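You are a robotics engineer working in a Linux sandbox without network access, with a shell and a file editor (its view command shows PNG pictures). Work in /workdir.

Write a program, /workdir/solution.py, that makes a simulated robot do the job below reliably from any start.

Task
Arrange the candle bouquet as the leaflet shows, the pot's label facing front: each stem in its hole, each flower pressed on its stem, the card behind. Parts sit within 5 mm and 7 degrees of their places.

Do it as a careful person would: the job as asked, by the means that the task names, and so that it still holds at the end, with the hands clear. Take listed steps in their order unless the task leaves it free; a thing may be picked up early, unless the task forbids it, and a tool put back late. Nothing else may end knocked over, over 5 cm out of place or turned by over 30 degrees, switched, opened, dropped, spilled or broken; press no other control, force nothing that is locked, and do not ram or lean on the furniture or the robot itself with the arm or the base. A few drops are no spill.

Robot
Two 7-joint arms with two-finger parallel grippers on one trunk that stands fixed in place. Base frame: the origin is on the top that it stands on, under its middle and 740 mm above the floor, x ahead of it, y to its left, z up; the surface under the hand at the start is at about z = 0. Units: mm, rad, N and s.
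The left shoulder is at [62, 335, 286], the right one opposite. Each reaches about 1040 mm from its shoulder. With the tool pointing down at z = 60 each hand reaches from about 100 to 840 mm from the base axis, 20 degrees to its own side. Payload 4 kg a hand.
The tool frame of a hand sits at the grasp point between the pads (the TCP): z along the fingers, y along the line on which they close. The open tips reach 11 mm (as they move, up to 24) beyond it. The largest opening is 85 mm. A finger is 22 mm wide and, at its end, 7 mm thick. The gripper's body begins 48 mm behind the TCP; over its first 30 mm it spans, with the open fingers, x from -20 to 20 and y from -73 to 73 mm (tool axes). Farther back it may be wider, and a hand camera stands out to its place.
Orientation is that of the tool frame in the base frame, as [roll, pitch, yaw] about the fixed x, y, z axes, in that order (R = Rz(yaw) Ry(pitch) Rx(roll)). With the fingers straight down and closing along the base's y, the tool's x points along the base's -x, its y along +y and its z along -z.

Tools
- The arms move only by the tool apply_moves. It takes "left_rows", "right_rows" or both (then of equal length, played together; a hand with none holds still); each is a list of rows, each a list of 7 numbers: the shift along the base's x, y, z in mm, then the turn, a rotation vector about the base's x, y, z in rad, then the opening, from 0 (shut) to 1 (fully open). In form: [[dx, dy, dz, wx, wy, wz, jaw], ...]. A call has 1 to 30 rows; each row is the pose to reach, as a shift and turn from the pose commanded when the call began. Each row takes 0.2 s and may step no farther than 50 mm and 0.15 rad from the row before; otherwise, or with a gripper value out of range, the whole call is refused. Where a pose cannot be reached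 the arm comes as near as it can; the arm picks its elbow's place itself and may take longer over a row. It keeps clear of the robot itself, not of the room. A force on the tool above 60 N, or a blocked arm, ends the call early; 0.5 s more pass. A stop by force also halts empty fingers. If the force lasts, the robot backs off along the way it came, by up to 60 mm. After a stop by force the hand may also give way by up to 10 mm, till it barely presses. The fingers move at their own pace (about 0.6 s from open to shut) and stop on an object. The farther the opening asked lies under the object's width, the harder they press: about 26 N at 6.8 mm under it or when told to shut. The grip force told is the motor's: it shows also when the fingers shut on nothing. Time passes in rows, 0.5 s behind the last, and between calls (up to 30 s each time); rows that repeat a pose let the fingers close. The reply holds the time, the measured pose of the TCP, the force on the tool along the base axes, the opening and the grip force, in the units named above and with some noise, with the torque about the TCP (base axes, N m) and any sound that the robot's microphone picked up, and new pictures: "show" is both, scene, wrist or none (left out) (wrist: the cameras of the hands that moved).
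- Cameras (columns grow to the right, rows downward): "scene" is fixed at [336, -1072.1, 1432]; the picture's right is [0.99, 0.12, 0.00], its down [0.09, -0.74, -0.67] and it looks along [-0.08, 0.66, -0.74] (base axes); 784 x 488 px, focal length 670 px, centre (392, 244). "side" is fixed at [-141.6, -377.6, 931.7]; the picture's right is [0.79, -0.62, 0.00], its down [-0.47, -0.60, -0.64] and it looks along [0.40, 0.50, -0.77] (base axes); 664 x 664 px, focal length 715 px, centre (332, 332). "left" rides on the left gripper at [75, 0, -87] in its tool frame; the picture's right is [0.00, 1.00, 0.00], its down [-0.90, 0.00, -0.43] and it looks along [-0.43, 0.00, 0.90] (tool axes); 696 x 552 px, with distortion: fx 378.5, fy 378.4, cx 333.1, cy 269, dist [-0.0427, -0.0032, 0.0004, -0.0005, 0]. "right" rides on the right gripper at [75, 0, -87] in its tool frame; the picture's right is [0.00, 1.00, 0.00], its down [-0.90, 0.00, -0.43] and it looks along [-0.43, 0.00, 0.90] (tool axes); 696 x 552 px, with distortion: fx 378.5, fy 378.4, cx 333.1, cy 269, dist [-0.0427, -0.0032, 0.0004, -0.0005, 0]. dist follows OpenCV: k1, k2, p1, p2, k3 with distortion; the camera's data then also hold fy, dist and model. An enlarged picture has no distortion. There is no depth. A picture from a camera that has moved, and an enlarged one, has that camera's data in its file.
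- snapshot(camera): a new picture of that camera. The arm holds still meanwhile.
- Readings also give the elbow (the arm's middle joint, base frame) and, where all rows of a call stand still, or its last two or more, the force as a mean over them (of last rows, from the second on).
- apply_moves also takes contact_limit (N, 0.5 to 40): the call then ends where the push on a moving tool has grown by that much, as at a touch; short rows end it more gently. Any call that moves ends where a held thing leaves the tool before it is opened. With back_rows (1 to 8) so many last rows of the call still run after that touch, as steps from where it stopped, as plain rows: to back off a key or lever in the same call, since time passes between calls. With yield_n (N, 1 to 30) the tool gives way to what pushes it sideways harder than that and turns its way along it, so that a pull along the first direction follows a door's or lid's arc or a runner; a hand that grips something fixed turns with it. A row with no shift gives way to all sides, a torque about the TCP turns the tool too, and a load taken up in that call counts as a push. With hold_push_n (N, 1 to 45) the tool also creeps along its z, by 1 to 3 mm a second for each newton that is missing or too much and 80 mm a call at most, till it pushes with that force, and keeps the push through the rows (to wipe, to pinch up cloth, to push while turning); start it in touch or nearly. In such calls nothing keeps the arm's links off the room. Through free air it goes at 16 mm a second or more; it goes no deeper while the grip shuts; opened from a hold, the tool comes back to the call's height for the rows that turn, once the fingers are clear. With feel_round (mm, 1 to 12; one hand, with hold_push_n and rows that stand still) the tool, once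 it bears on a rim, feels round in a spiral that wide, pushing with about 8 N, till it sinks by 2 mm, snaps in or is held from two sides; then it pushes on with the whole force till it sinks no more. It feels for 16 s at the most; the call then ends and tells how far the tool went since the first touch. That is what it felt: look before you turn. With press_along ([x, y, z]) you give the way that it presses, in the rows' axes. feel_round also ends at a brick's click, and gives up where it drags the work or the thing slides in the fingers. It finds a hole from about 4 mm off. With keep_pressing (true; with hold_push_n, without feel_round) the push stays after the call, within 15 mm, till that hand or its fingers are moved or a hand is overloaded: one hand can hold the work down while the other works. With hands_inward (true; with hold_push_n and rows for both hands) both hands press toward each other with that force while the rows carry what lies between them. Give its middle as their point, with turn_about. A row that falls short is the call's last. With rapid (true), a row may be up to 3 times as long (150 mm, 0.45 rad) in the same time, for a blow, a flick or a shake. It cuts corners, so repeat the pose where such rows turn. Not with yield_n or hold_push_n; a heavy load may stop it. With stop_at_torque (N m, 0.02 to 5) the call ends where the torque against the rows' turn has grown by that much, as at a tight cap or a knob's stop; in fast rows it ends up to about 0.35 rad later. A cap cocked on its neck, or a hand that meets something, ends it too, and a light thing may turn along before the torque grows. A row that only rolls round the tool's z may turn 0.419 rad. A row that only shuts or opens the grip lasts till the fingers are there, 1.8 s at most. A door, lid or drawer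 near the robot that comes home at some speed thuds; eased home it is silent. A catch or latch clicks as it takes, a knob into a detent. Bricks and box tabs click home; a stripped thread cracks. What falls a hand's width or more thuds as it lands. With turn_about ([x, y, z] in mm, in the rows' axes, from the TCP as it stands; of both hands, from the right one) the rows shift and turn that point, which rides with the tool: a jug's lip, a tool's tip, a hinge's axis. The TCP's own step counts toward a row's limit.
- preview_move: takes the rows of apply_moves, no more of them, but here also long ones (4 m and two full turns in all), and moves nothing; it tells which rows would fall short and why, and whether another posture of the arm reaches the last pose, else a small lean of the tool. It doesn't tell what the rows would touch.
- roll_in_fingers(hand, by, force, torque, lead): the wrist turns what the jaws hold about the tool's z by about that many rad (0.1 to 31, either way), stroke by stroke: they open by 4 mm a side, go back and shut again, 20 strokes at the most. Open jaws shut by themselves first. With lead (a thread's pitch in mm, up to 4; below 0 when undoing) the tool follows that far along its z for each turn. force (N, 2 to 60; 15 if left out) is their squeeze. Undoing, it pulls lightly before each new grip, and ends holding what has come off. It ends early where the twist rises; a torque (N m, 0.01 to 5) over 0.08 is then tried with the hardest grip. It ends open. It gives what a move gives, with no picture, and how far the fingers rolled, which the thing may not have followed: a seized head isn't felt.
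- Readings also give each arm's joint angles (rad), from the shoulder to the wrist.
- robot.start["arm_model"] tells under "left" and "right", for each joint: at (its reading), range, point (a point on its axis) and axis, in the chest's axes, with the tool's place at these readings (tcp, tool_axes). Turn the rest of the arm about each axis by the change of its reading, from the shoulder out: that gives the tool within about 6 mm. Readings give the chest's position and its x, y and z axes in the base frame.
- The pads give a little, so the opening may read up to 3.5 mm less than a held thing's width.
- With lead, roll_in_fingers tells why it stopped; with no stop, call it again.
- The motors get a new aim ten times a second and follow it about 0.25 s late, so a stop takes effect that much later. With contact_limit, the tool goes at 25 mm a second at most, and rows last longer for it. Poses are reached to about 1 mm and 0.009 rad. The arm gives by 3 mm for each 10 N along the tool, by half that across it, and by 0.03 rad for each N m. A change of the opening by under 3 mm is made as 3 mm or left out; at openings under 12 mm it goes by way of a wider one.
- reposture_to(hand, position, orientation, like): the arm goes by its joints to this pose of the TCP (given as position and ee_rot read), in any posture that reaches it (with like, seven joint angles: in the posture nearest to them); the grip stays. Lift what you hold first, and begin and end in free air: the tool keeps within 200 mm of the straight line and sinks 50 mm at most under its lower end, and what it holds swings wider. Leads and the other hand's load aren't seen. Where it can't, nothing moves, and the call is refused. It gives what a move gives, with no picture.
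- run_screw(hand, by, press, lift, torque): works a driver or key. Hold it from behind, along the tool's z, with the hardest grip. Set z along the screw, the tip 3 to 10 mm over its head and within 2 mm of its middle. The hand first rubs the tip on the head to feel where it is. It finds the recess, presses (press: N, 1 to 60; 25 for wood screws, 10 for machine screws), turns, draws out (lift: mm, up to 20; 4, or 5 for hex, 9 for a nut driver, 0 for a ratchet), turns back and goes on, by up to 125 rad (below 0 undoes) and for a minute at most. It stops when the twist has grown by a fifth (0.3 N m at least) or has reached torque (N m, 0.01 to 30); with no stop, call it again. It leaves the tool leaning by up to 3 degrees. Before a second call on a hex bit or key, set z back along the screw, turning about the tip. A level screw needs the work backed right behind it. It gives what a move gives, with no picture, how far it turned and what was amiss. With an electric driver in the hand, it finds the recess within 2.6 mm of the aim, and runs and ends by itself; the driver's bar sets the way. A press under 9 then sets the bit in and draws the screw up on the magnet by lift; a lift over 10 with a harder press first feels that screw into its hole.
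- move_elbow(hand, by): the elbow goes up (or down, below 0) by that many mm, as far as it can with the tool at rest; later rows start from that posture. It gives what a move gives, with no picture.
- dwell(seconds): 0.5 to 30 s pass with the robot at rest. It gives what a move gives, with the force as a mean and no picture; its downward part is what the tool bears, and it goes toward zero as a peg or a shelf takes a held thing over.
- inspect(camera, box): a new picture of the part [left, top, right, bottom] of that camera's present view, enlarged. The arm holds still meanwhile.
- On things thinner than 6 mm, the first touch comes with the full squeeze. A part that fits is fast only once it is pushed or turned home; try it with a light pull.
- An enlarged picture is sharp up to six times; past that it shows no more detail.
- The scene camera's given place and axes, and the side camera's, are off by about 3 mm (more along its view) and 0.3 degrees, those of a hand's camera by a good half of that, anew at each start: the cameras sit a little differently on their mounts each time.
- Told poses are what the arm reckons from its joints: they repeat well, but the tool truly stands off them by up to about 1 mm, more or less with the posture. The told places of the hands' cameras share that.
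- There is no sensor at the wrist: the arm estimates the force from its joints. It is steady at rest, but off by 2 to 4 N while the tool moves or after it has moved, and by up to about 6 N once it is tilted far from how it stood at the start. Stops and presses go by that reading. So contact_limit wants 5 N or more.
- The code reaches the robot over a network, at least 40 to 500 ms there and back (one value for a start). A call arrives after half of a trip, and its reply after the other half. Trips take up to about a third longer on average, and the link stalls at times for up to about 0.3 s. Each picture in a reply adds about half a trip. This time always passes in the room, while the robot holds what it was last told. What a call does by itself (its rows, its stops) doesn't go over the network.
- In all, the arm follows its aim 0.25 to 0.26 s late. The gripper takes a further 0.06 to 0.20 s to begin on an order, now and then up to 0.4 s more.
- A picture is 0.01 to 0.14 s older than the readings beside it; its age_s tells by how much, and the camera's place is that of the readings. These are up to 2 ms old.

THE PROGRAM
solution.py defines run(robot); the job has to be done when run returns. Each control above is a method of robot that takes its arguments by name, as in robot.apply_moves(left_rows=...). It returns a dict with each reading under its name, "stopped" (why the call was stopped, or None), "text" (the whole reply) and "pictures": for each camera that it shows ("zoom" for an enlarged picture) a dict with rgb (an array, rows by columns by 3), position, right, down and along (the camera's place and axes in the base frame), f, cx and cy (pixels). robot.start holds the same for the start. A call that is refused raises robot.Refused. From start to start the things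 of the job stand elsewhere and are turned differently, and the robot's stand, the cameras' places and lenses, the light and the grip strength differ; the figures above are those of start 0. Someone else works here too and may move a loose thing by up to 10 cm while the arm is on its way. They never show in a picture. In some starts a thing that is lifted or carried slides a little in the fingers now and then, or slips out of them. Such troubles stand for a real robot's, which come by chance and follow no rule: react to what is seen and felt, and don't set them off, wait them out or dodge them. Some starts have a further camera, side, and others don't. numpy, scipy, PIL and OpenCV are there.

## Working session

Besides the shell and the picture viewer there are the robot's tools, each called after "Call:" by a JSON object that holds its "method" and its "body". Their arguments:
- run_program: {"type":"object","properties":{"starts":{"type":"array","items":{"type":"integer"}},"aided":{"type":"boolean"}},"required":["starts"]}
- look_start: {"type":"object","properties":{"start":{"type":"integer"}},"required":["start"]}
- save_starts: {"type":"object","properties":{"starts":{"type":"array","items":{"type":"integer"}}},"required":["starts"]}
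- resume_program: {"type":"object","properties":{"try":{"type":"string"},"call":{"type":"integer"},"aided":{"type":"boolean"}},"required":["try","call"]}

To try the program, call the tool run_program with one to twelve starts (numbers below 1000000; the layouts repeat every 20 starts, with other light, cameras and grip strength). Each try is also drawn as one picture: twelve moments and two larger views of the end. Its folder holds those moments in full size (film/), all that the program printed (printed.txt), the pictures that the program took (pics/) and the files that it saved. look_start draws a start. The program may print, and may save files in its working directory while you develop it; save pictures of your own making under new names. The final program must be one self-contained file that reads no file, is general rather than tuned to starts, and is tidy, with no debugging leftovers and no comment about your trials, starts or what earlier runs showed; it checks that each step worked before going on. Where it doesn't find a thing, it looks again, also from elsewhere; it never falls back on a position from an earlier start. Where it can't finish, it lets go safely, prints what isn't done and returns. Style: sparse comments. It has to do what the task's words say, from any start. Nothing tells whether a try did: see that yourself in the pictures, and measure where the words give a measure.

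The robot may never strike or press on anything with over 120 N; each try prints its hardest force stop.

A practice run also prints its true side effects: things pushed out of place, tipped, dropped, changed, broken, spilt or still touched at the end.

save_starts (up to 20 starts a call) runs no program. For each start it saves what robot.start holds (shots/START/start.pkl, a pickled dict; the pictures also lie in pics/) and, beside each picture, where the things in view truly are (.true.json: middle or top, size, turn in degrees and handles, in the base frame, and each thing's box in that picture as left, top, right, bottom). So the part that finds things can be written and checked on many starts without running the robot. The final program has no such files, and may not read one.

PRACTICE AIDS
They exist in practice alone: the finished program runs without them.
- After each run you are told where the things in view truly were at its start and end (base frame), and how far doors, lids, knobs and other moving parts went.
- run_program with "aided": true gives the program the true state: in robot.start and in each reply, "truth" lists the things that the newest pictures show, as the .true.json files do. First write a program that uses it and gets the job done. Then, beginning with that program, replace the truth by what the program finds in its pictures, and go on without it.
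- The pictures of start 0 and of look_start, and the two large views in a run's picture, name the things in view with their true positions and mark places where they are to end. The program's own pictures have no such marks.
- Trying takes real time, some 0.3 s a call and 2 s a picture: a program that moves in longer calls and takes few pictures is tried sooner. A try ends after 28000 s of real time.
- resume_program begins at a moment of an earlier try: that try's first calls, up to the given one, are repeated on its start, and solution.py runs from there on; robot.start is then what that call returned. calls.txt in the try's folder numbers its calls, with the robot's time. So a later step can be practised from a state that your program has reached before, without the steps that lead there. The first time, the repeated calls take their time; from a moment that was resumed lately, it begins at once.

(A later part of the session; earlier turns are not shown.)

View /workdir/dev/m.png

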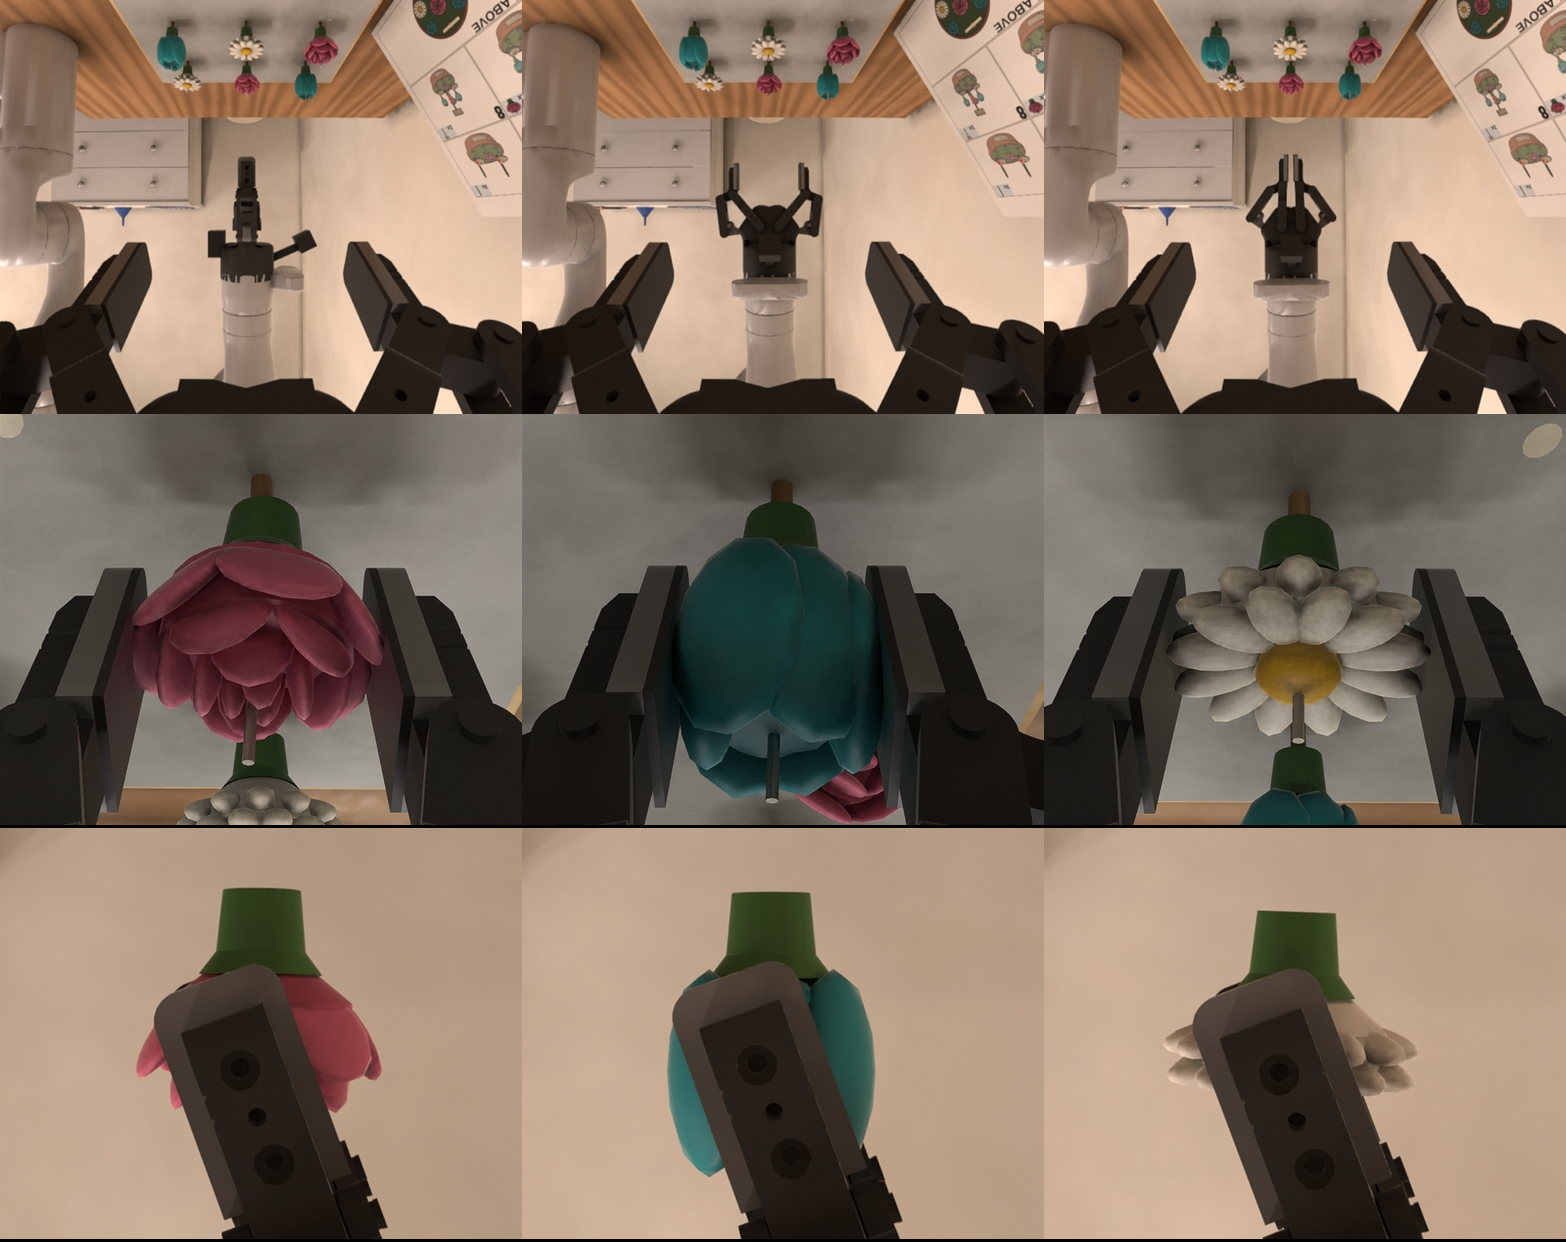

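```bash
cd /workdir; ls; ls dev runs; cat dev/lib1.py; cat dev/quick_aided.py | tail -150
```

```text
dev
pics
runs
shots
solution.py
start0
dev:
grid.py
kin.py
leaf.png
leafz.png
lib0.py
lib1.py
m.png
mont.py
ov.py
quick_aided.py
scene0.png
scene1.png
scene2.png
scene3.png

runs:
002_start0
003_start0
004_start5
005_start5
006_start5
007_start0
007_start1
007_start2
007_start3
007_start5
007_start8
008_start5
009_start10
009_start11
009_start12
009_start13
009_start14
009_start15
009_start16
009_start17
009_start4
009_start6
009_start7
009_start9
010_start5
import numpy as np, pickle
from scipy.spatial.transform import Rotation as Rot
from PIL import Image
DOWN = np.diag([-1., 1., -1.])
CAM = np.array([75., 0, -87])
SH = {'left': np.array([60., 330.]), 'right': np.array([60., -330.])}
def Rz(a): return Rot.from_euler('z', a, degrees=True).as_matrix()
def Ry(a): return Rot.from_euler('y', a, degrees=True).as_matrix()
def Rx(a): return Rot.from_euler('x', a, degrees=True).as_matrix()
def tool(yaw, tilt=0): return Rz(yaw) @ Ry(-tilt) @ DOWN
def proj(pic, P):
    d = np.array(P,float)-pic['position']
    z = d@pic['along']
    return pic['cx']+pic['f']*(d@pic['right'])/z, pic['cy']+pic['f']*(d@pic['down'])/z, pic['f']/z
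class A:
    def __init__(s, robot):
        s.r = robot; s.last = robot.start; s.jaw = {h: min(1, robot.start[h+'_finger_gap']/85) for h in ('left','right')}; s.v=True
        for h in s.jaw:
            if robot.start[h+'_grip_force']>8: s.jaw[h]=0
        s.truth=robot.start.get('truth')
    def pose(s, h):
        return np.array(s.last[h+'_position']), Rot.from_euler('xyz', s.last[h+'_ee_rot']).as_matrix()
    def rows(s, h, rows, **k):
        s.last = s.r.apply_moves(**{h+'_rows': [list(map(float, r)) for r in rows]}, **k)
        if s.last['stopped']: print('STOP', s.last['stopped'])
        ex=[l for l in s.last['text'].split('\n') if not l.startswith(('left_','right_','chest','clock','left j','right j','truth'))]
        if ex: print('TEXT', ex)
        return s.last
    def go(s, h, p, R=None, jaw=None, step=45, hold=0, **k):
        p0, R0 = s.pose(h)
        if R is None: R = R0
        if jaw is not None: s.jaw[h] = jaw/85
        p=np.array(p, float)
        d = p-p0
        D = R@R0.T
        tw = 2*np.arctan2(*Rot.from_matrix(D).as_quat()[[2,3]]); tw=(tw+np.pi)%(2*np.pi)-np.pi
        az = lambda x: np.arctan2(*(x[:2]-SH[h])[::-1])
        sg = 1 if h=='right' else -1
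        q7 = s.last[h+'_joint angles'][6]
        tw = min((tw, tw-2*np.pi, tw+2*np.pi), key=lambda t: abs(q7+sg*(t-(az(p)-az(p0))))) if abs(tw)>.5 else tw
        sw = Rot.from_matrix(Rz(-np.degrees(tw))@D).as_rotvec()
        n = int(max(1, np.ceil(np.linalg.norm(d)/step), np.ceil((abs(tw)+np.linalg.norm(sw))/.14)))
        Rs=[Rot.from_rotvec([0,0,tw*i/n])*Rot.from_rotvec(sw*i/n) for i in range(n+1)]
        for a in range(0,n,20):
            b=min(n,a+20)
            rows=[[*(d*(i-a)/n), *(Rs[i]*Rs[a].inv()).as_rotvec(), s.jaw[h]] for i in range(a+1, b+1)]
            r = s.rows(h, rows+[rows[-1]]*(hold if b==n else 0), **k)
        p1,R1 = s.pose(h)
        if s.v: print('go', h[0], np.round(p,1), 'err', np.round(p1-p,1), np.round(np.degrees(Rot.from_matrix(R1@R.T).as_rotvec()),1), 'F', r[h+'_ft_force'], 'gap', r[h+'_finger_gap'], r[h+'_grip_force'], 'q', np.round(r[h+'_joint angles'],1))
        return r
    def by(s,h,d,jaw=None,n=1,hold=0,**k):
        if jaw is not None: s.jaw[h] = jaw/85
        rows=[[*(np.array(d)*i/n),0,0,0,s.jaw[h]] for i in range(1,n+1)]
        r=s.rows(h,rows+[rows[-1]]*hold,**k)
        if s.v: print('by',h[0],d,r[h+'_position'],'F',r[h+'_ft_force'],'T',r[h+'_torque'],'gap', r[h+'_finger_gap'], r[h+'_grip_force'])
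        return r
    def snap(s, cam, name, box=None):
        r = s.r.snapshot(camera=cam) if box is None else s.r.inspect(camera=cam, box=box)
        pic = r['pictures'][cam if box is None else 'zoom']
        s.truth=r.get('truth')
        pickle.dump((pic, {k:v for k,v in r.items() if k!='pictures'}), open(name+'.pkl','wb'))
        Image.fromarray(pic['rgb']).save(name+'.png')
        return pic
    def zoom(a, h, pic, P, half, name):
        u,v,s = proj(pic,P); r = max(half*s, 40); H,W=pic['rgb'].shape[:2]
        return a.snap(h, name, [max(0,int(u-r*1.26)), max(0,int(v-r)), min(W,int(u+r*1.26)), min(H,int(v+r))])
    def tr(s, name):
        print('  truth', [(t['name'],t['centre'],t['tilt'],t['yaw'],t['foot_top_z']) for t in s.truth if name in t['name']])
import numpy as np, pickle
from scipy.spatial.transform import Rotation as Rot
from PIL import Image
DOWN = np.diag([-1., 1., -1.])
CAM = np.array([75., 0, -87])
SH = {'left': np.array([60., 330.]), 'right': np.array([60., -330.])}
def Rz(a): return Rot.from_euler('z', a, degrees=True).as_matrix()
def Ry(a): return Rot.from_euler('y', a, degrees=True).as_matrix()
def Rx(a): return Rot.from_euler('x', a, degrees=True).as_matrix()
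def tool(yaw, tilt=0): return Rz(yaw) @ Ry(-tilt) @ DOWN
def proj(pic, P):
    d = np.array(P,float)-pic['position']
    z = d@pic['along']
    return pic['cx']+pic['f']*(d@pic['right'])/z, pic['cy']+pic['f']*(d@pic['down'])/z, pic['f']/z
class A:
    def __init__(s, robot):
        s.r = robot; s.last = robot.start; s.jaw = {h: min(1, robot.start[h+'_finger_gap']/85) for h in ('left','right')}; s.v=True
        for h in s.jaw:
            if robot.start[h+'_grip_force']>8: s.jaw[h]=0
        s.truth=robot.start.get('truth')
    def pose(s, h):
        return np.array(s.last[h+'_position']), Rot.from_euler('xyz', s.last[h+'_ee_rot']).as_matrix()
    def rows(s, h, rows, **k):
        s.last = s.r.apply_moves(**{h+'_rows': [list(map(float, r)) for r in rows]}, **k)

        ex=[l for l in s.last['text'].split('\n') if not l.startswith(('left_','right_','chest','clock','left j','right j','truth'))]
        if ex and 'by as much' not in ex[-1] or len(ex)>1: print('TEXT', [e[:90] for e in ex])
        return s.last
    def go(s, h, p, R=None, jaw=None, step=45, hold=0, **k):
        p0, R0 = s.pose(h)
        if R is None: R = R0
        if jaw is not None: s.jaw[h] = jaw/85
        p=np.array(p, float)
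        d = p-p0
        D = R@R0.T
        tw = 2*np.arctan2(*Rot.from_matrix(D).as_quat()[[2,3]]); tw=(tw+np.pi)%(2*np.pi)-np.pi
        az = lambda x: np.arctan2(*(x[:2]-SH[h])[::-1])
        sg = 1 if h=='right' else -1
        q7 = s.last[h+'_joint angles'][6]
        tw = min((tw, tw-2*np.pi, tw+2*np.pi), key=lambda t: abs(q7+sg*(t-(az(p)-az(p0))))) if abs(tw)>.5 else tw
        sw = Rot.from_matrix(Rz(-np.degrees(tw))@D).as_rotvec()
        n = int(max(1, np.ceil(np.linalg.norm(d)/step), np.ceil((abs(tw)+np.linalg.norm(sw))/.14)))
        Rs=[Rot.from_rotvec([0,0,tw*i/n])*Rot.from_rotvec(sw*i/n) for i in range(n+1)]
        for a in range(0,n,20):
            b=min(n,a+20)
            rows=[[*(d*(i-a)/n), *(Rs[i]*Rs[a].inv()).as_rotvec(), s.jaw[h]] for i in range(a+1, b+1)]
            r = s.rows(h, rows+[rows[-1]]*(hold if b==n else 0), **k)
        p1,R1 = s.pose(h)
        if s.v: print('go', h[0], np.round(p,1), 'err', np.round(p1-p,1), np.round(np.degrees(Rot.from_matrix(R1@R.T).as_rotvec()),1), 'F', r[h+'_ft_force'], 'gap', r[h+'_finger_gap'], r[h+'_grip_force'], 'q', np.round(r[h+'_joint angles'],1))
        return r
    def by(s,h,d,jaw=None,n=1,hold=0,**k):
        if jaw is not None: s.jaw[h] = jaw/85
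        rows=[[*(np.array(d)*i/n),0,0,0,s.jaw[h]] for i in range(1,n+1)]
        r=s.rows(h,rows+[rows[-1]]*hold,**k)
        if s.v: print('by',h[0],d,r[h+'_position'],'F',r[h+'_ft_force'],'T',r[h+'_torque'],'gap', r[h+'_finger_gap'], r[h+'_grip_force'])
        return r
    def snap(s, cam, name, box=None):
        r = s.r.snapshot(camera=cam) if box is None else s.r.inspect(camera=cam, box=box)
        pic = r['pictures'][cam if box is None else 'zoom']
        s.truth=r.get('truth')
        pickle.dump((pic, {k:v for k,v in r.items() if k!='pictures'}), open(name+'.pkl','wb'))
        Image.fromarray(pic['rgb']).save(name+'.png')
        return pic
    def zoom(a, h, pic, P, half, name):
        u,v,s = proj(pic,P); r = max(half*s, 40); H,W=pic['rgb'].shape[:2]
        return a.snap(h, name, [max(0,int(u-r*1.26)), max(0,int(v-r)), min(W,int(u+r*1.26)), min(H,int(v+r))])
    def tr(s, name):
        print('  truth', [(t['name'],t['centre'],t['tilt'],t['yaw'],t['foot_top_z']) for t in s.truth if name in t['name']])
class Lost(Exception): pass
def run(robot):
    a = A(robot); a.v=False
    L,R='left','right'
    known={}
    def upd(r):
        for t in r.get('truth') or []:
            if t['name'] in ('flower pot','bouquet leaflet','pale work board'):
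                k=(t['centre'],t['yaw'])
                if t['name'] in known and known[t['name']]!=k: print('MOVED',t['name'],known[t['name']],k,'t',r['clock'])
                known[t['name']]=k
    upd(robot.start)
    P=np.array([*known['flower pot'][0][:2],0.]); P0=P.copy()
    park={L:[330,P[1]+330,330],R:[330,P[1]-330,330]}
    for h in (R,L):
        a.go(h,[*a.pose(h)[0][:2],350]); a.go(h,park[h],tool(180))
    def look(h,name,near):
        r=robot.snapshot(camera=h); upd(r)
        c=[t for t in r['truth'] if name in t['name']]
        return min(c,key=lambda t:np.linalg.norm(np.array(t['centre'])-near)) if c else None
    def go(h,*x,**k):
        r=a.go(h,*x,**k)
        if r['stopped'] and 'left the tool' in r['stopped']: raise Lost
    jobs=[('short',(-125,190),180,180),('short',(-75,190),120,180),('short',(-25,190),240,180),
      ('rose',(0,-300),180,180),('daisy',(0,-205),120,210),('daisy',(-95,-300),240,150),
      ('medium',(24,190),60,180),('medium',(74,190),300,180),('tulip',(95,-300),60,180),('tulip',(-95,-205),300,180),
      ('long',(123,190),None,90),('rose',(95,-205),None,270),('card',(2,298),0,90)]
    top=dict(short=108,medium=138,long=168)
    prev=None; stemtop={}
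    for name,o,k,yaw in jobs:
        S=P0+[*o,0]; flower=name in('rose','daisy','tulip')
        h=R if flower else L
        near=np.linalg.norm(S[:2]-SH[h])<255
        tilt=0
        if near and flower: tilt=22
        elif near and name!='card': h=R
        if prev and prev!=h: a.go(prev,park[prev],tool(180))
        prev=h
        gz=dict(short=77,medium=103,long=133,card=176,rose=62,daisy=60,tulip=60)[name]
        foot=24 if flower else 13
        w=dict(rose=42.5,daisy=44,tulip=35).get(name)
        Rp=tool(180 if name=='long' else yaw,tilt); Rq=tool(yaw,tilt)
        try:
            go(h,S+[0,0,260],Rp,jaw=60 if flower else 30)
            go(h,S+[0,0,gz+70],Rp)
            t=look(h,name,S+[0,0,50])
            if np.linalg.norm(np.array(t['centre'][:2])-S[:2])>4: print('OFF',t)
            S=np.array([*t['centre'][:2],0.])
            go(h,S+[0,0,gz],Rp); go(h,S+[0,0,gz],Rp)
            if flower: a.by(h,[0,0,0],jaw=w+2,hold=1)
            r=a.by(h,[0,0,0],jaw=w-5 if flower else 0,hold=4)
            g=(r[h+'_finger_gap'],r[h+'_grip_force'])
            go(h,S+[0,0,gz+35],Rp)
            hz=gz-foot+(200 if k in (None,0) else 165)
            go(h,S+[0,0,hz],Rp)
            H=P+(0 if k is None else 56*np.array([np.cos(np.radians(k)),np.sin(np.radians(k)),0]))
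            go(h,H+[0,0,hz],Rq)
            t=look(h,name,a.pose(h)[0]-[0,0,20])
            P=np.array([*known['flower pot'][0][:2],0.])
            H=P+(0 if k is None else 56*np.array([np.cos(np.radians(k)),np.sin(np.radians(k)),0]))
            p=a.pose(h)[0]
            off=np.array([*t['centre'][:2],t['foot_top_z'][0]])-p+[0,0,gz-foot]
            print(name,h,'grip',g,'slide',np.round(off,0),'tilt',t['tilt'],'t',a.last['clock'])
            H=H-[off[0],off[1],off[2]]
            zf=stemtop.get(k,108)-12 if flower else 38
            if not flower: stemtop[k]=top.get(name,0)
            z0=zf+(16 if flower else 41)
            go(h,H+[0,0,z0+gz-foot],Rq); go(h,H+[0,0,z0+gz-foot],Rq)
            r=a.by(h,[0,0,zf-z0-(5 if flower else 0)],n=10,hold=1,contact_limit=15 if flower else 10)
            print('   end',round(r[h+'_position'][2]-(gz-foot)+off[2]-zf,1),r[h+'_ft_force'])
            a.by(h,[0,0,0],jaw=w+10 if flower else 24,hold=2)
            go(h,H+[0,0,270],Rq)
        except Lost:
            print('LOST',name,'at',a.pose(h)[0],'from',S,'t',a.last['clock'])
            a.go(h,[*a.pose(h)[0][:2],300],jaw=85)
            r=robot.snapshot(camera=h); print([(t['name'],t['centre'],t['tilt'],t['yaw']) for t in r['truth'] if t['tilt']>10])
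    a.go(prev,park[prev],tool(180))
```

View /workdir/start0/pics/000_side.png

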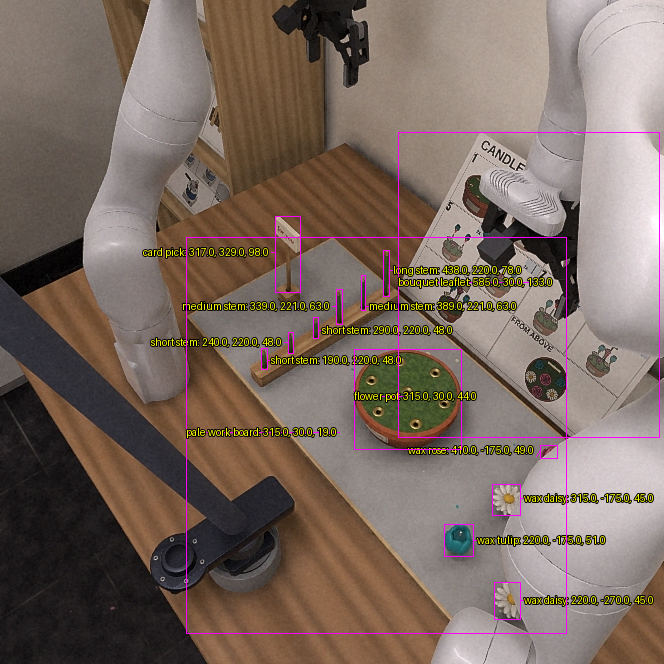

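```bash
cd /workdir; ls runs/010_start5 runs/010_start5/pics | head -100; ls runs/009_start10 runs/009_start10/pics; cat solution.py | tail -60; cat dev/mont.py
```

```text
runs/010_start5:
cal_left0.pkl
cal_left0.png
cal_left1.pkl
cal_left1.png
cal_left2.pkl
cal_left2.png
cal_left3.pkl
cal_left3.png
cal_right0.pkl
cal_right0.png
cal_right1.pkl
cal_right1.png
cal_right2.pkl
cal_right2.png
cal_right3.pkl
cal_right3.png
calls.txt
daisy_own.pkl
daisy_own.png
daisy_ownz.pkl
daisy_ownz.png
daisy_side.pkl
daisy_side.png
daisy_sidez.pkl
daisy_sidez.png
daisy_sidez2.pkl
daisy_sidez2.png
film
film.png
g0.pkl
g0.png
g1.pkl
g1.png
g2.pkl
g2.png
g3.pkl
g3.png
pics
printed.txt
rose_own.pkl
rose_own.png
rose_ownz.pkl
rose_ownz.png
rose_side.pkl
rose_side.png
rose_sidez.pkl
rose_sidez.png
rose_sidez2.pkl
rose_sidez2.png
solution.py
tulip_own.pkl
tulip_own.png
tulip_ownz.pkl
tulip_ownz.png
tulip_side.pkl
tulip_side.png
tulip_sidez.pkl
tulip_sidez.png
tulip_sidez2.pkl
tulip_sidez2.png

runs/010_start5/pics:
000_left.json
000_left.png
000_right.json
000_right.png
000_scene.json
000_scene.png
000_side.json
000_side.png
011_left.json
011_left.png
013_left.json
013_left.png
017_left.json
017_left.png
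020_left.json
020_left.png
024_right.json
024_right.png
026_right.json
026_right.png
029_right.json
029_right.png
031_right.json
031_right.png
040_left.json
040_left.png
043_left.json
043_left.png
045_left.json
045_left.png
048_left.json
048_left.png
057_right.json
057_right.png
058_zoom.json
058_zoom.png
063_left.json
runs/009_start10:
calls.txt
film
film.png
pics
printed.txt
solution.py

runs/009_start10/pics:
000_left.json
000_left.png
000_right.json
000_right.png
000_scene.json
000_scene.png
000_side.json
000_side.png
012_right.json
012_right.png
020_right.json
020_right.png
032_left.json
032_left.png
040_left.json
040_left.png
050_left.json
050_left.png
059_left.json
059_left.png
070_right.json
070_right.png
080_right.json
080_right.png
090_right.json
090_right.png
100_right.json
100_right.png
109_right.json
109_right.png
119_right.json
119_right.png
129_left.json
129_left.png
137_left.json
137_left.png
147_left.json
147_left.png
155_left.json
155_left.png
165_right.json
165_right.png
174_right.json
174_right.png
183_right.json
183_right.png
192_right.json
192_right.png
202_left.json
202_left.png
209_left.json
209_left.png
220_right.json
220_right.png
228_right.json
228_right.png
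239_left.json
239_left.png
247_left.json
247_left.png
            b=min(n,a+20)
            rows=[[*(d*(i-a)/n), *(Rs[i]*Rs[a].inv()).as_rotvec(), s.jaw[h]] for i in range(a+1, b+1)]
            r = s.rows(h, rows+[rows[-1]]*(hold if b==n else 0), **k)
        p1,R1 = s.pose(h)
        if s.v: print('go', h[0], np.round(p,1), 'err', np.round(p1-p,1), np.round(np.degrees(Rot.from_matrix(R1@R.T).as_rotvec()),1), 'F', r[h+'_ft_force'], 'gap', r[h+'_finger_gap'], r[h+'_grip_force'], 'q', np.round(r[h+'_joint angles'],1))
        return r
    def by(s,h,d,jaw=None,n=1,hold=0,**k):
        if jaw is not None: s.jaw[h] = jaw/85
        rows=[[*(np.array(d)*i/n),0,0,0,s.jaw[h]] for i in range(1,n+1)]
        r=s.rows(h,rows+[rows[-1]]*hold,**k)
        if s.v: print('by',h[0],d,r[h+'_position'],'F',r[h+'_ft_force'],'T',r[h+'_torque'],'gap', r[h+'_finger_gap'], r[h+'_grip_force'])
        return r
    def snap(s, cam, name, box=None):
        r = s.r.snapshot(camera=cam) if box is None else s.r.inspect(camera=cam, box=box)
        pic = r['pictures'][cam if box is None else 'zoom']
        s.truth=r.get('truth')
        pickle.dump((pic, {k:v for k,v in r.items() if k!='pictures'}), open(name+'.pkl','wb'))
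        Image.fromarray(pic['rgb']).save(name+'.png')
        return pic
    def zoom(a, h, pic, P, half, name):
        u,v,s = proj(pic,P); r = max(half*s, 40); H,W=pic['rgb'].shape[:2]
        return a.snap(h, name, [max(0,int(u-r*1.26)), max(0,int(v-r)), min(W,int(u+r*1.26)), min(H,int(v+r))])
    def tr(s, name):
        print('  truth', [(t['name'],t['centre'],t['tilt'],t['yaw'],t['foot_top_z']) for t in s.truth if name in t['name']])
def run(robot):
    a = A(robot)
    P=np.array([365.,-70,0])
    L,R='left','right'
    a.v=False
    a.go(L,[380,300,350],tool(180)); a.go(R,[380,-380,350],tool(180))
    for h in (L,R):
        print(h,a.last[h+'_elbow'],a.last[h+'_joint angles'])
        a.last=robot.move_elbow(hand=h,by=200); print(a.last[h+'_elbow'],a.last[h+'_joint angles'],a.last['stopped'],a.last['clock'])
    for h,ys in ((L,(180,90,260,180)),(R,(180,110,270,180))):
        for i,(y,t,d) in enumerate(zip(ys,(0,10,10,-25),(230,190,190,170))):
            Rt=tool(y,t); al=Rt@np.array([-.3,0,.95])
            a.go(h,P+[0,0,75]-al*d-Rt@CAM,Rt); a.snap(h,f'cal_{h}{i}')
        a.go(h,[380,300 if h==L else -380,350],tool(180))
    print(robot.preview_move(left_rows=[[0,0,-100,0,0,0,1],[-250,0,-250,0,0,0,1],[0,-100,0,0,0,3.1,1]])['text'])
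    # left camera looks at the right hand
    a.go(R,[365,-330,200],tool(180))
    Rr=tool(270,62)
    a.go(L,[365,50,300],tool(270)); a.go(L,[365,-20,260],Rr)
    a.go(L,np.array([365,70,260])-Rr@CAM,Rr)
    a.snap(L,'g0')
    a.go(R,[365,-330,200],tool(270)); a.snap(L,'g1')
    a.by(R,[0,0,0],jaw=43,hold=3); a.snap(L,'g2')
    a.by(R,[0,0,0],jaw=7,hold=3); a.snap(L,'g3')
    a.go(R,[365,-330,200],tool(180))
    for n,o,w,z in [('rose',(0,-300),42.5,60),('tulip',(95,-300),35,60),('daisy',(0,-205),44,56)]:
        F=P+[*o,0]; Rt=tool(180,20)
        a.go(R,F+[0,0,150],Rt,jaw=60); a.go(R,F+[0,0,z],Rt); a.go(R,F+[0,0,z],Rt)
        a.by(R,[0,0,0],jaw=w+2,hold=1); a.by(R,[0,0,0],jaw=w-5,hold=3)
        pic=a.snap(R,n+'_own'); a.snap(R,n+'_ownz',[220,220,450,440])
        a.go(R,F+[0,0,100],Rt); a.go(R,[365,-250,290],Rt); a.go(R,[365,-250,290],Rt)
        pic=a.snap(L,n+'_side'); a.zoom(L,pic,[365,-250,278],36,n+'_sidez')
        a.go(R,[365,-250,290],tool(270,20)); a.zoom(L,pic,[365,-250,278],36,n+'_sidez2')
        a.go(R,[365,-250,290],Rt)
        a.go(R,F+[0,0,100],Rt); a.go(R,F+[0,0,z+18],Rt); a.go(R,F+[0,0,z+18],Rt); a.by(R,[0,0,-18],n=4,contact_limit=6)
        a.by(R,[0,0,0],jaw=60,hold=2); a.go(R,F+[0,0,150],Rt)
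import sys
from PIL import Image
out=sys.argv[1]; cols=int(sys.argv[2]); sc=float(sys.argv[3])
ims=[Image.open(f).convert('RGB') for f in sys.argv[4:]]
ims=[i.resize((int(i.width*sc),int(i.height*sc)),Image.LANCZOS) for i in ims]
w=max(i.width for i in ims);h=max(i.height for i in ims)
W=Image.new('RGB',(cols*w,((len(ims)+cols-1)//cols)*h))
for i,im in enumerate(ims): W.paste(im,((i%cols)*w,(i//cols)*h))
W.save(out)
```

```bash
cd /workdir; R=runs/010_start5; python3 dev/mont.py dev/m.png 3 0.75 $R/cal_left0.png $R/cal_left1.png $R/cal_left3.png $R/g0.png $R/g1.png $R/g3.png; python3 dev/mont.py dev/m2.png 3 0.62 $R/rose_own.png $R/rose_ownz.png $R/rose_sidez.png $R/tulip_ownz.png $R/tulip_sidez.png $R/daisy_ownz.png $R/daisy_sidez.png $R/daisy_sidez2.png $R/rose_sidez2.png; cat $R/printed.txt | tail -30; cat shots/3/pics/000_scene.true.json | head -c 1500
```

```text
left [71.9, 342.9, 706.1] [-0.431, 0.047, -0.543, 1.682, 0.023, 1.421, -0.113]
[72.0, 342.1, 706.0] [-0.431, 0.047, -0.543, 1.682, 0.023, 1.421, -0.113] None 13.4
right [71.1, -341.9, 706.0] [-0.482, 0.042, -0.332, 1.681, 0.009, 1.421, 0.15]
[71.1, -341.9, 706.0] [-0.482, 0.042, -0.332, 1.681, 0.009, 1.421, 0.15] None 14.5
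left hand would fall short: row 2, 3 (row 2: joint 4 at its end (1 is at the shoulder); short by 105.0 mm and 0.0 rad; another posture of the arm reaches the last pose)
STOP stopped in row 4 (right hand): the force on the tool changed by as much as was asked; the commanded pose now lies on the row's line, as far along as the tool got
TEXT ["stopped in row 4 (right hand): the force on the tool changed by as much as was asked; the commanded pose now lies on the row's line, as far along as the tool got"]
STOP stopped in row 4 (right hand): the force on the tool changed by as much as was asked; the commanded pose now lies on the row's line, as far along as the tool got
TEXT ["stopped in row 4 (right hand): the force on the tool changed by as much as was asked; the commanded pose now lies on the row's line, as far along as the tool got"]
{"time_s": 0.0, "things": [{"name": "long stem", "centre": [438.0, 170.0, 78.0], "size": [7.0, 7.0, 130.0], "yaw": -90.0, "tilt": 2, "foot_top_z": [13.0, 143.0], "box": [234, 318, 249, 380]}, {"name": "medium stem", "centre": [339.0, 171.0, 63.0], "size": [7.0, 7.0, 100.0], "yaw": -90.0, "tilt": 2, "foot_top_z": [13.0, 113.0], "box": [315, 348, 324, 391]}, {"name": "medium stem", "centre": [389.0, 171.0, 63.0], "size": [7.0, 7.0, 100.0], "yaw": -90.0, "tilt": 2, "foot_top_z": [13.0, 113.0], "box": [275, 342, 286, 385]}, {"name": "short stem", "centre": [240.0, 170.0, 48.0], "size": [7.0, 7.0, 70.0], "yaw": -90.0, "tilt": 0, "foot_top_z": [13.0, 83.0], "box": [396, 375, 402, 403]}, {"name": "short stem", "centre": [190.0, 170.0, 48.0], "size": [7.0, 7.0, 70.0], "yaw": -90.0, "tilt": 0, "foot_top_z": [13.0, 83.0], "box": [436, 381, 443, 409]}, {"name": "short stem", "centre": [290.0, 170.0, 48.0], "size": [7.0, 7.0, 70.0], "yaw": -90.0, "tilt":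 0, "foot_top_z": [13.0, 83.0], "box": [356, 369, 362, 397]}, {"name": "card pick", "centre": [317.0, 279.0, 98.0], "size": [56.0, 8.0, 169.0], "yaw": -90.0, "tilt": 2, "foot_top_z": [12.0, 183.0], "box": [289, 360, 319, 471]}, {"name": "wax rose", "centre": [315.0, -320.0, 49.0], "size": [43.0, 43.0, 49.0], "yaw": -90.0, "tilt": 0, "foot_top_z": [24.0, 73.0], "box": [395, 163, 419, 188]}, {"name": "wax tulip", "centre": [410.0, -320.0, 51.0], "size": [35.0, 35.0, 54.0], "yaw": -90.0, "tilt": 0, "foot_top_z": [24.0, 78.0], "box": [345, 15
```

View /workdir/dev/m.png

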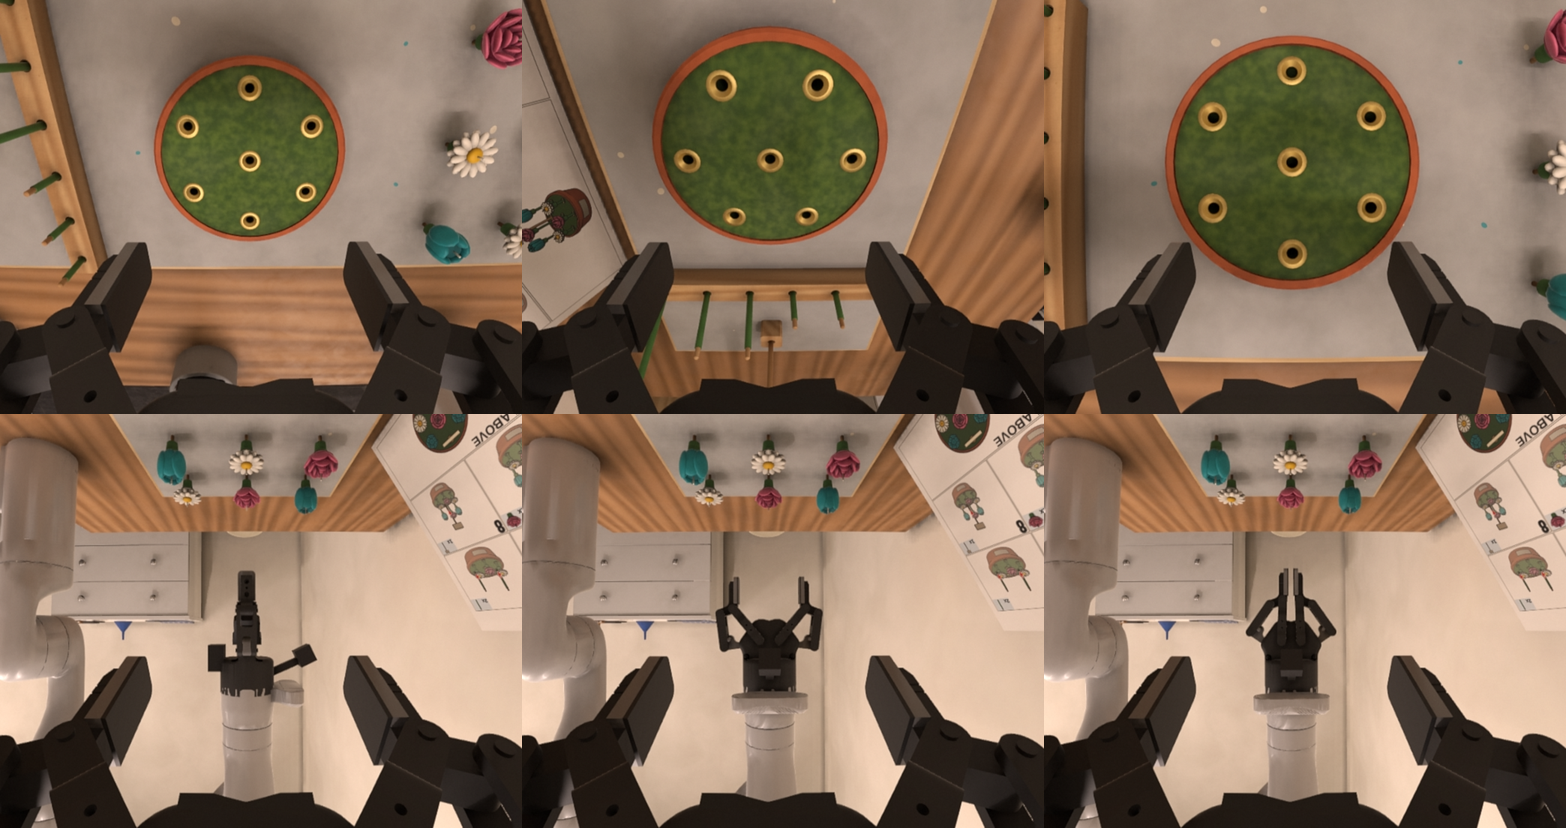

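View /workdir/dev/m2.png

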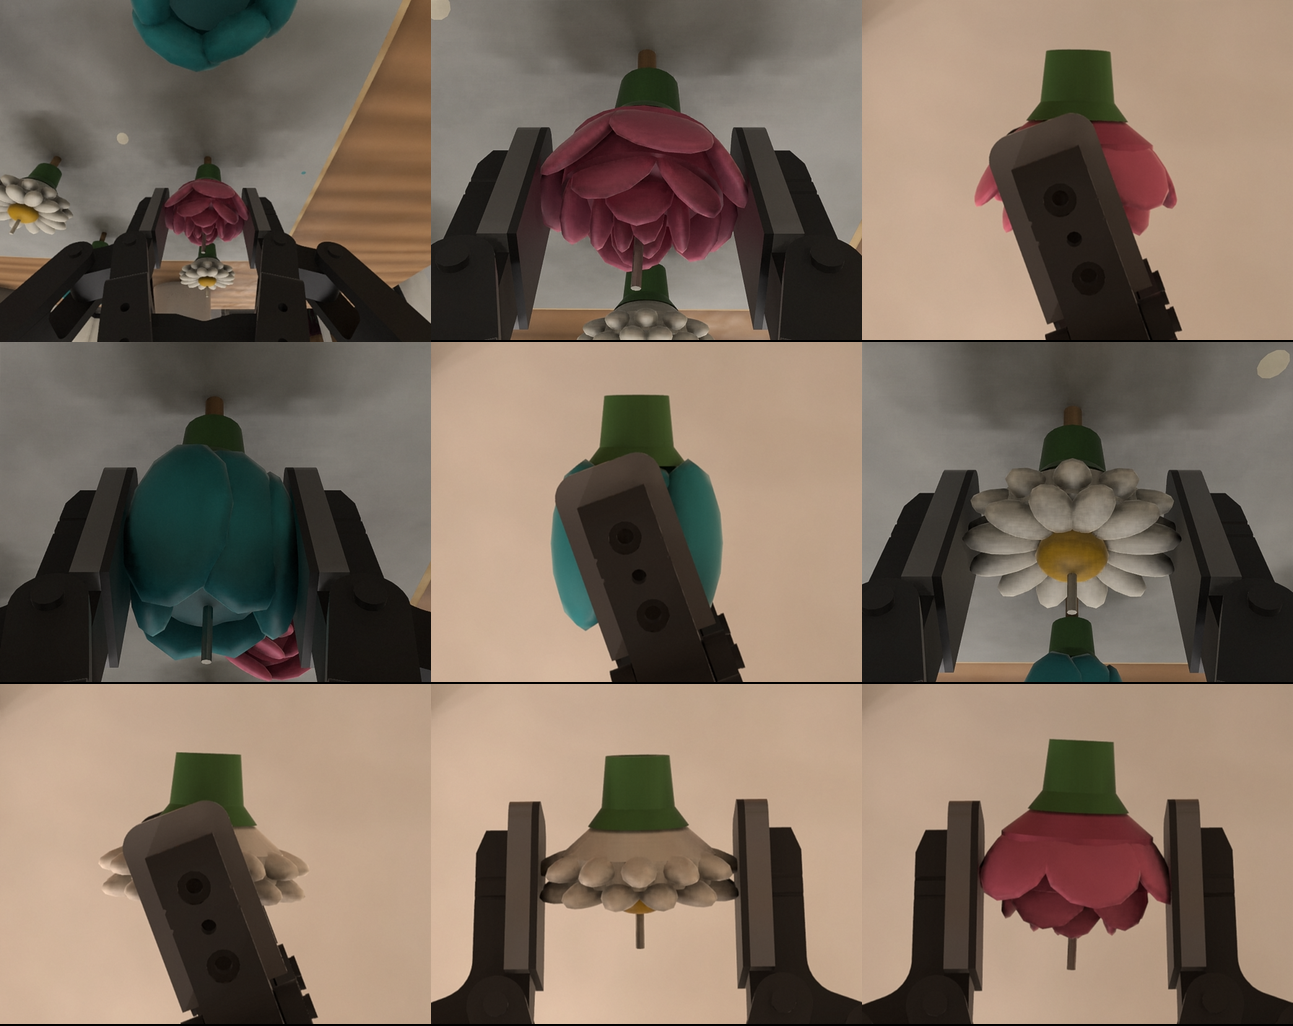

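```bash
cd /workdir; R=runs/009_start10/pics; R2=runs/009_start13/pics; ls $R2 | grep png | tr '\n' ' '; python3 dev/mont.py dev/m.png 3 0.75 $R/032_left.png $R/040_left.png $R/129_left.png $R/137_left.png $R/209_left.png $R/228_right.png $R/239_left.png $R/247_left.png $R/174_right.png; cat runs/009_start10/printed.txt | tail -30; cat $R/032_left.json
```

```text
000_left.png 000_right.png 000_scene.png 000_side.png 012_left.png 020_left.png 031_left.png 039_left.png 049_left.png 058_left.png 069_right.png 079_right.png 089_right.png 098_right.png 108_right.png 118_right.png 129_left.png 137_left.png 146_left.png 154_left.png 164_right.png 173_right.png 182_right.png 190_right.png 201_left.png 209_left.png 219_right.png 227_right.png 243_left.png 250_left.png rose right grip (42.4, 10.9) slide [-1. -0. -2.] tilt 6 t 297.1
1/12.6/10.7 1/10.3/11.6 1/13/11.2 1/12/11.7 1/12.9/10.7 1/9.9/10.9
{"position": [315.6, 120.3, 234.2], "right": [-0.0005, -1.0, 0.0004], "down": [-0.9025, 0.0007, 0.4308], "along": [-0.4308, -0.0002, -0.9025], "f": 378.5, "cx": 333.1, "cy": 269.0, "fy": 378.4, "dist": [-0.0427, -0.0032, 0.0004, -0.0005, 0], "model": "radial", "age_s": 0.026}
```

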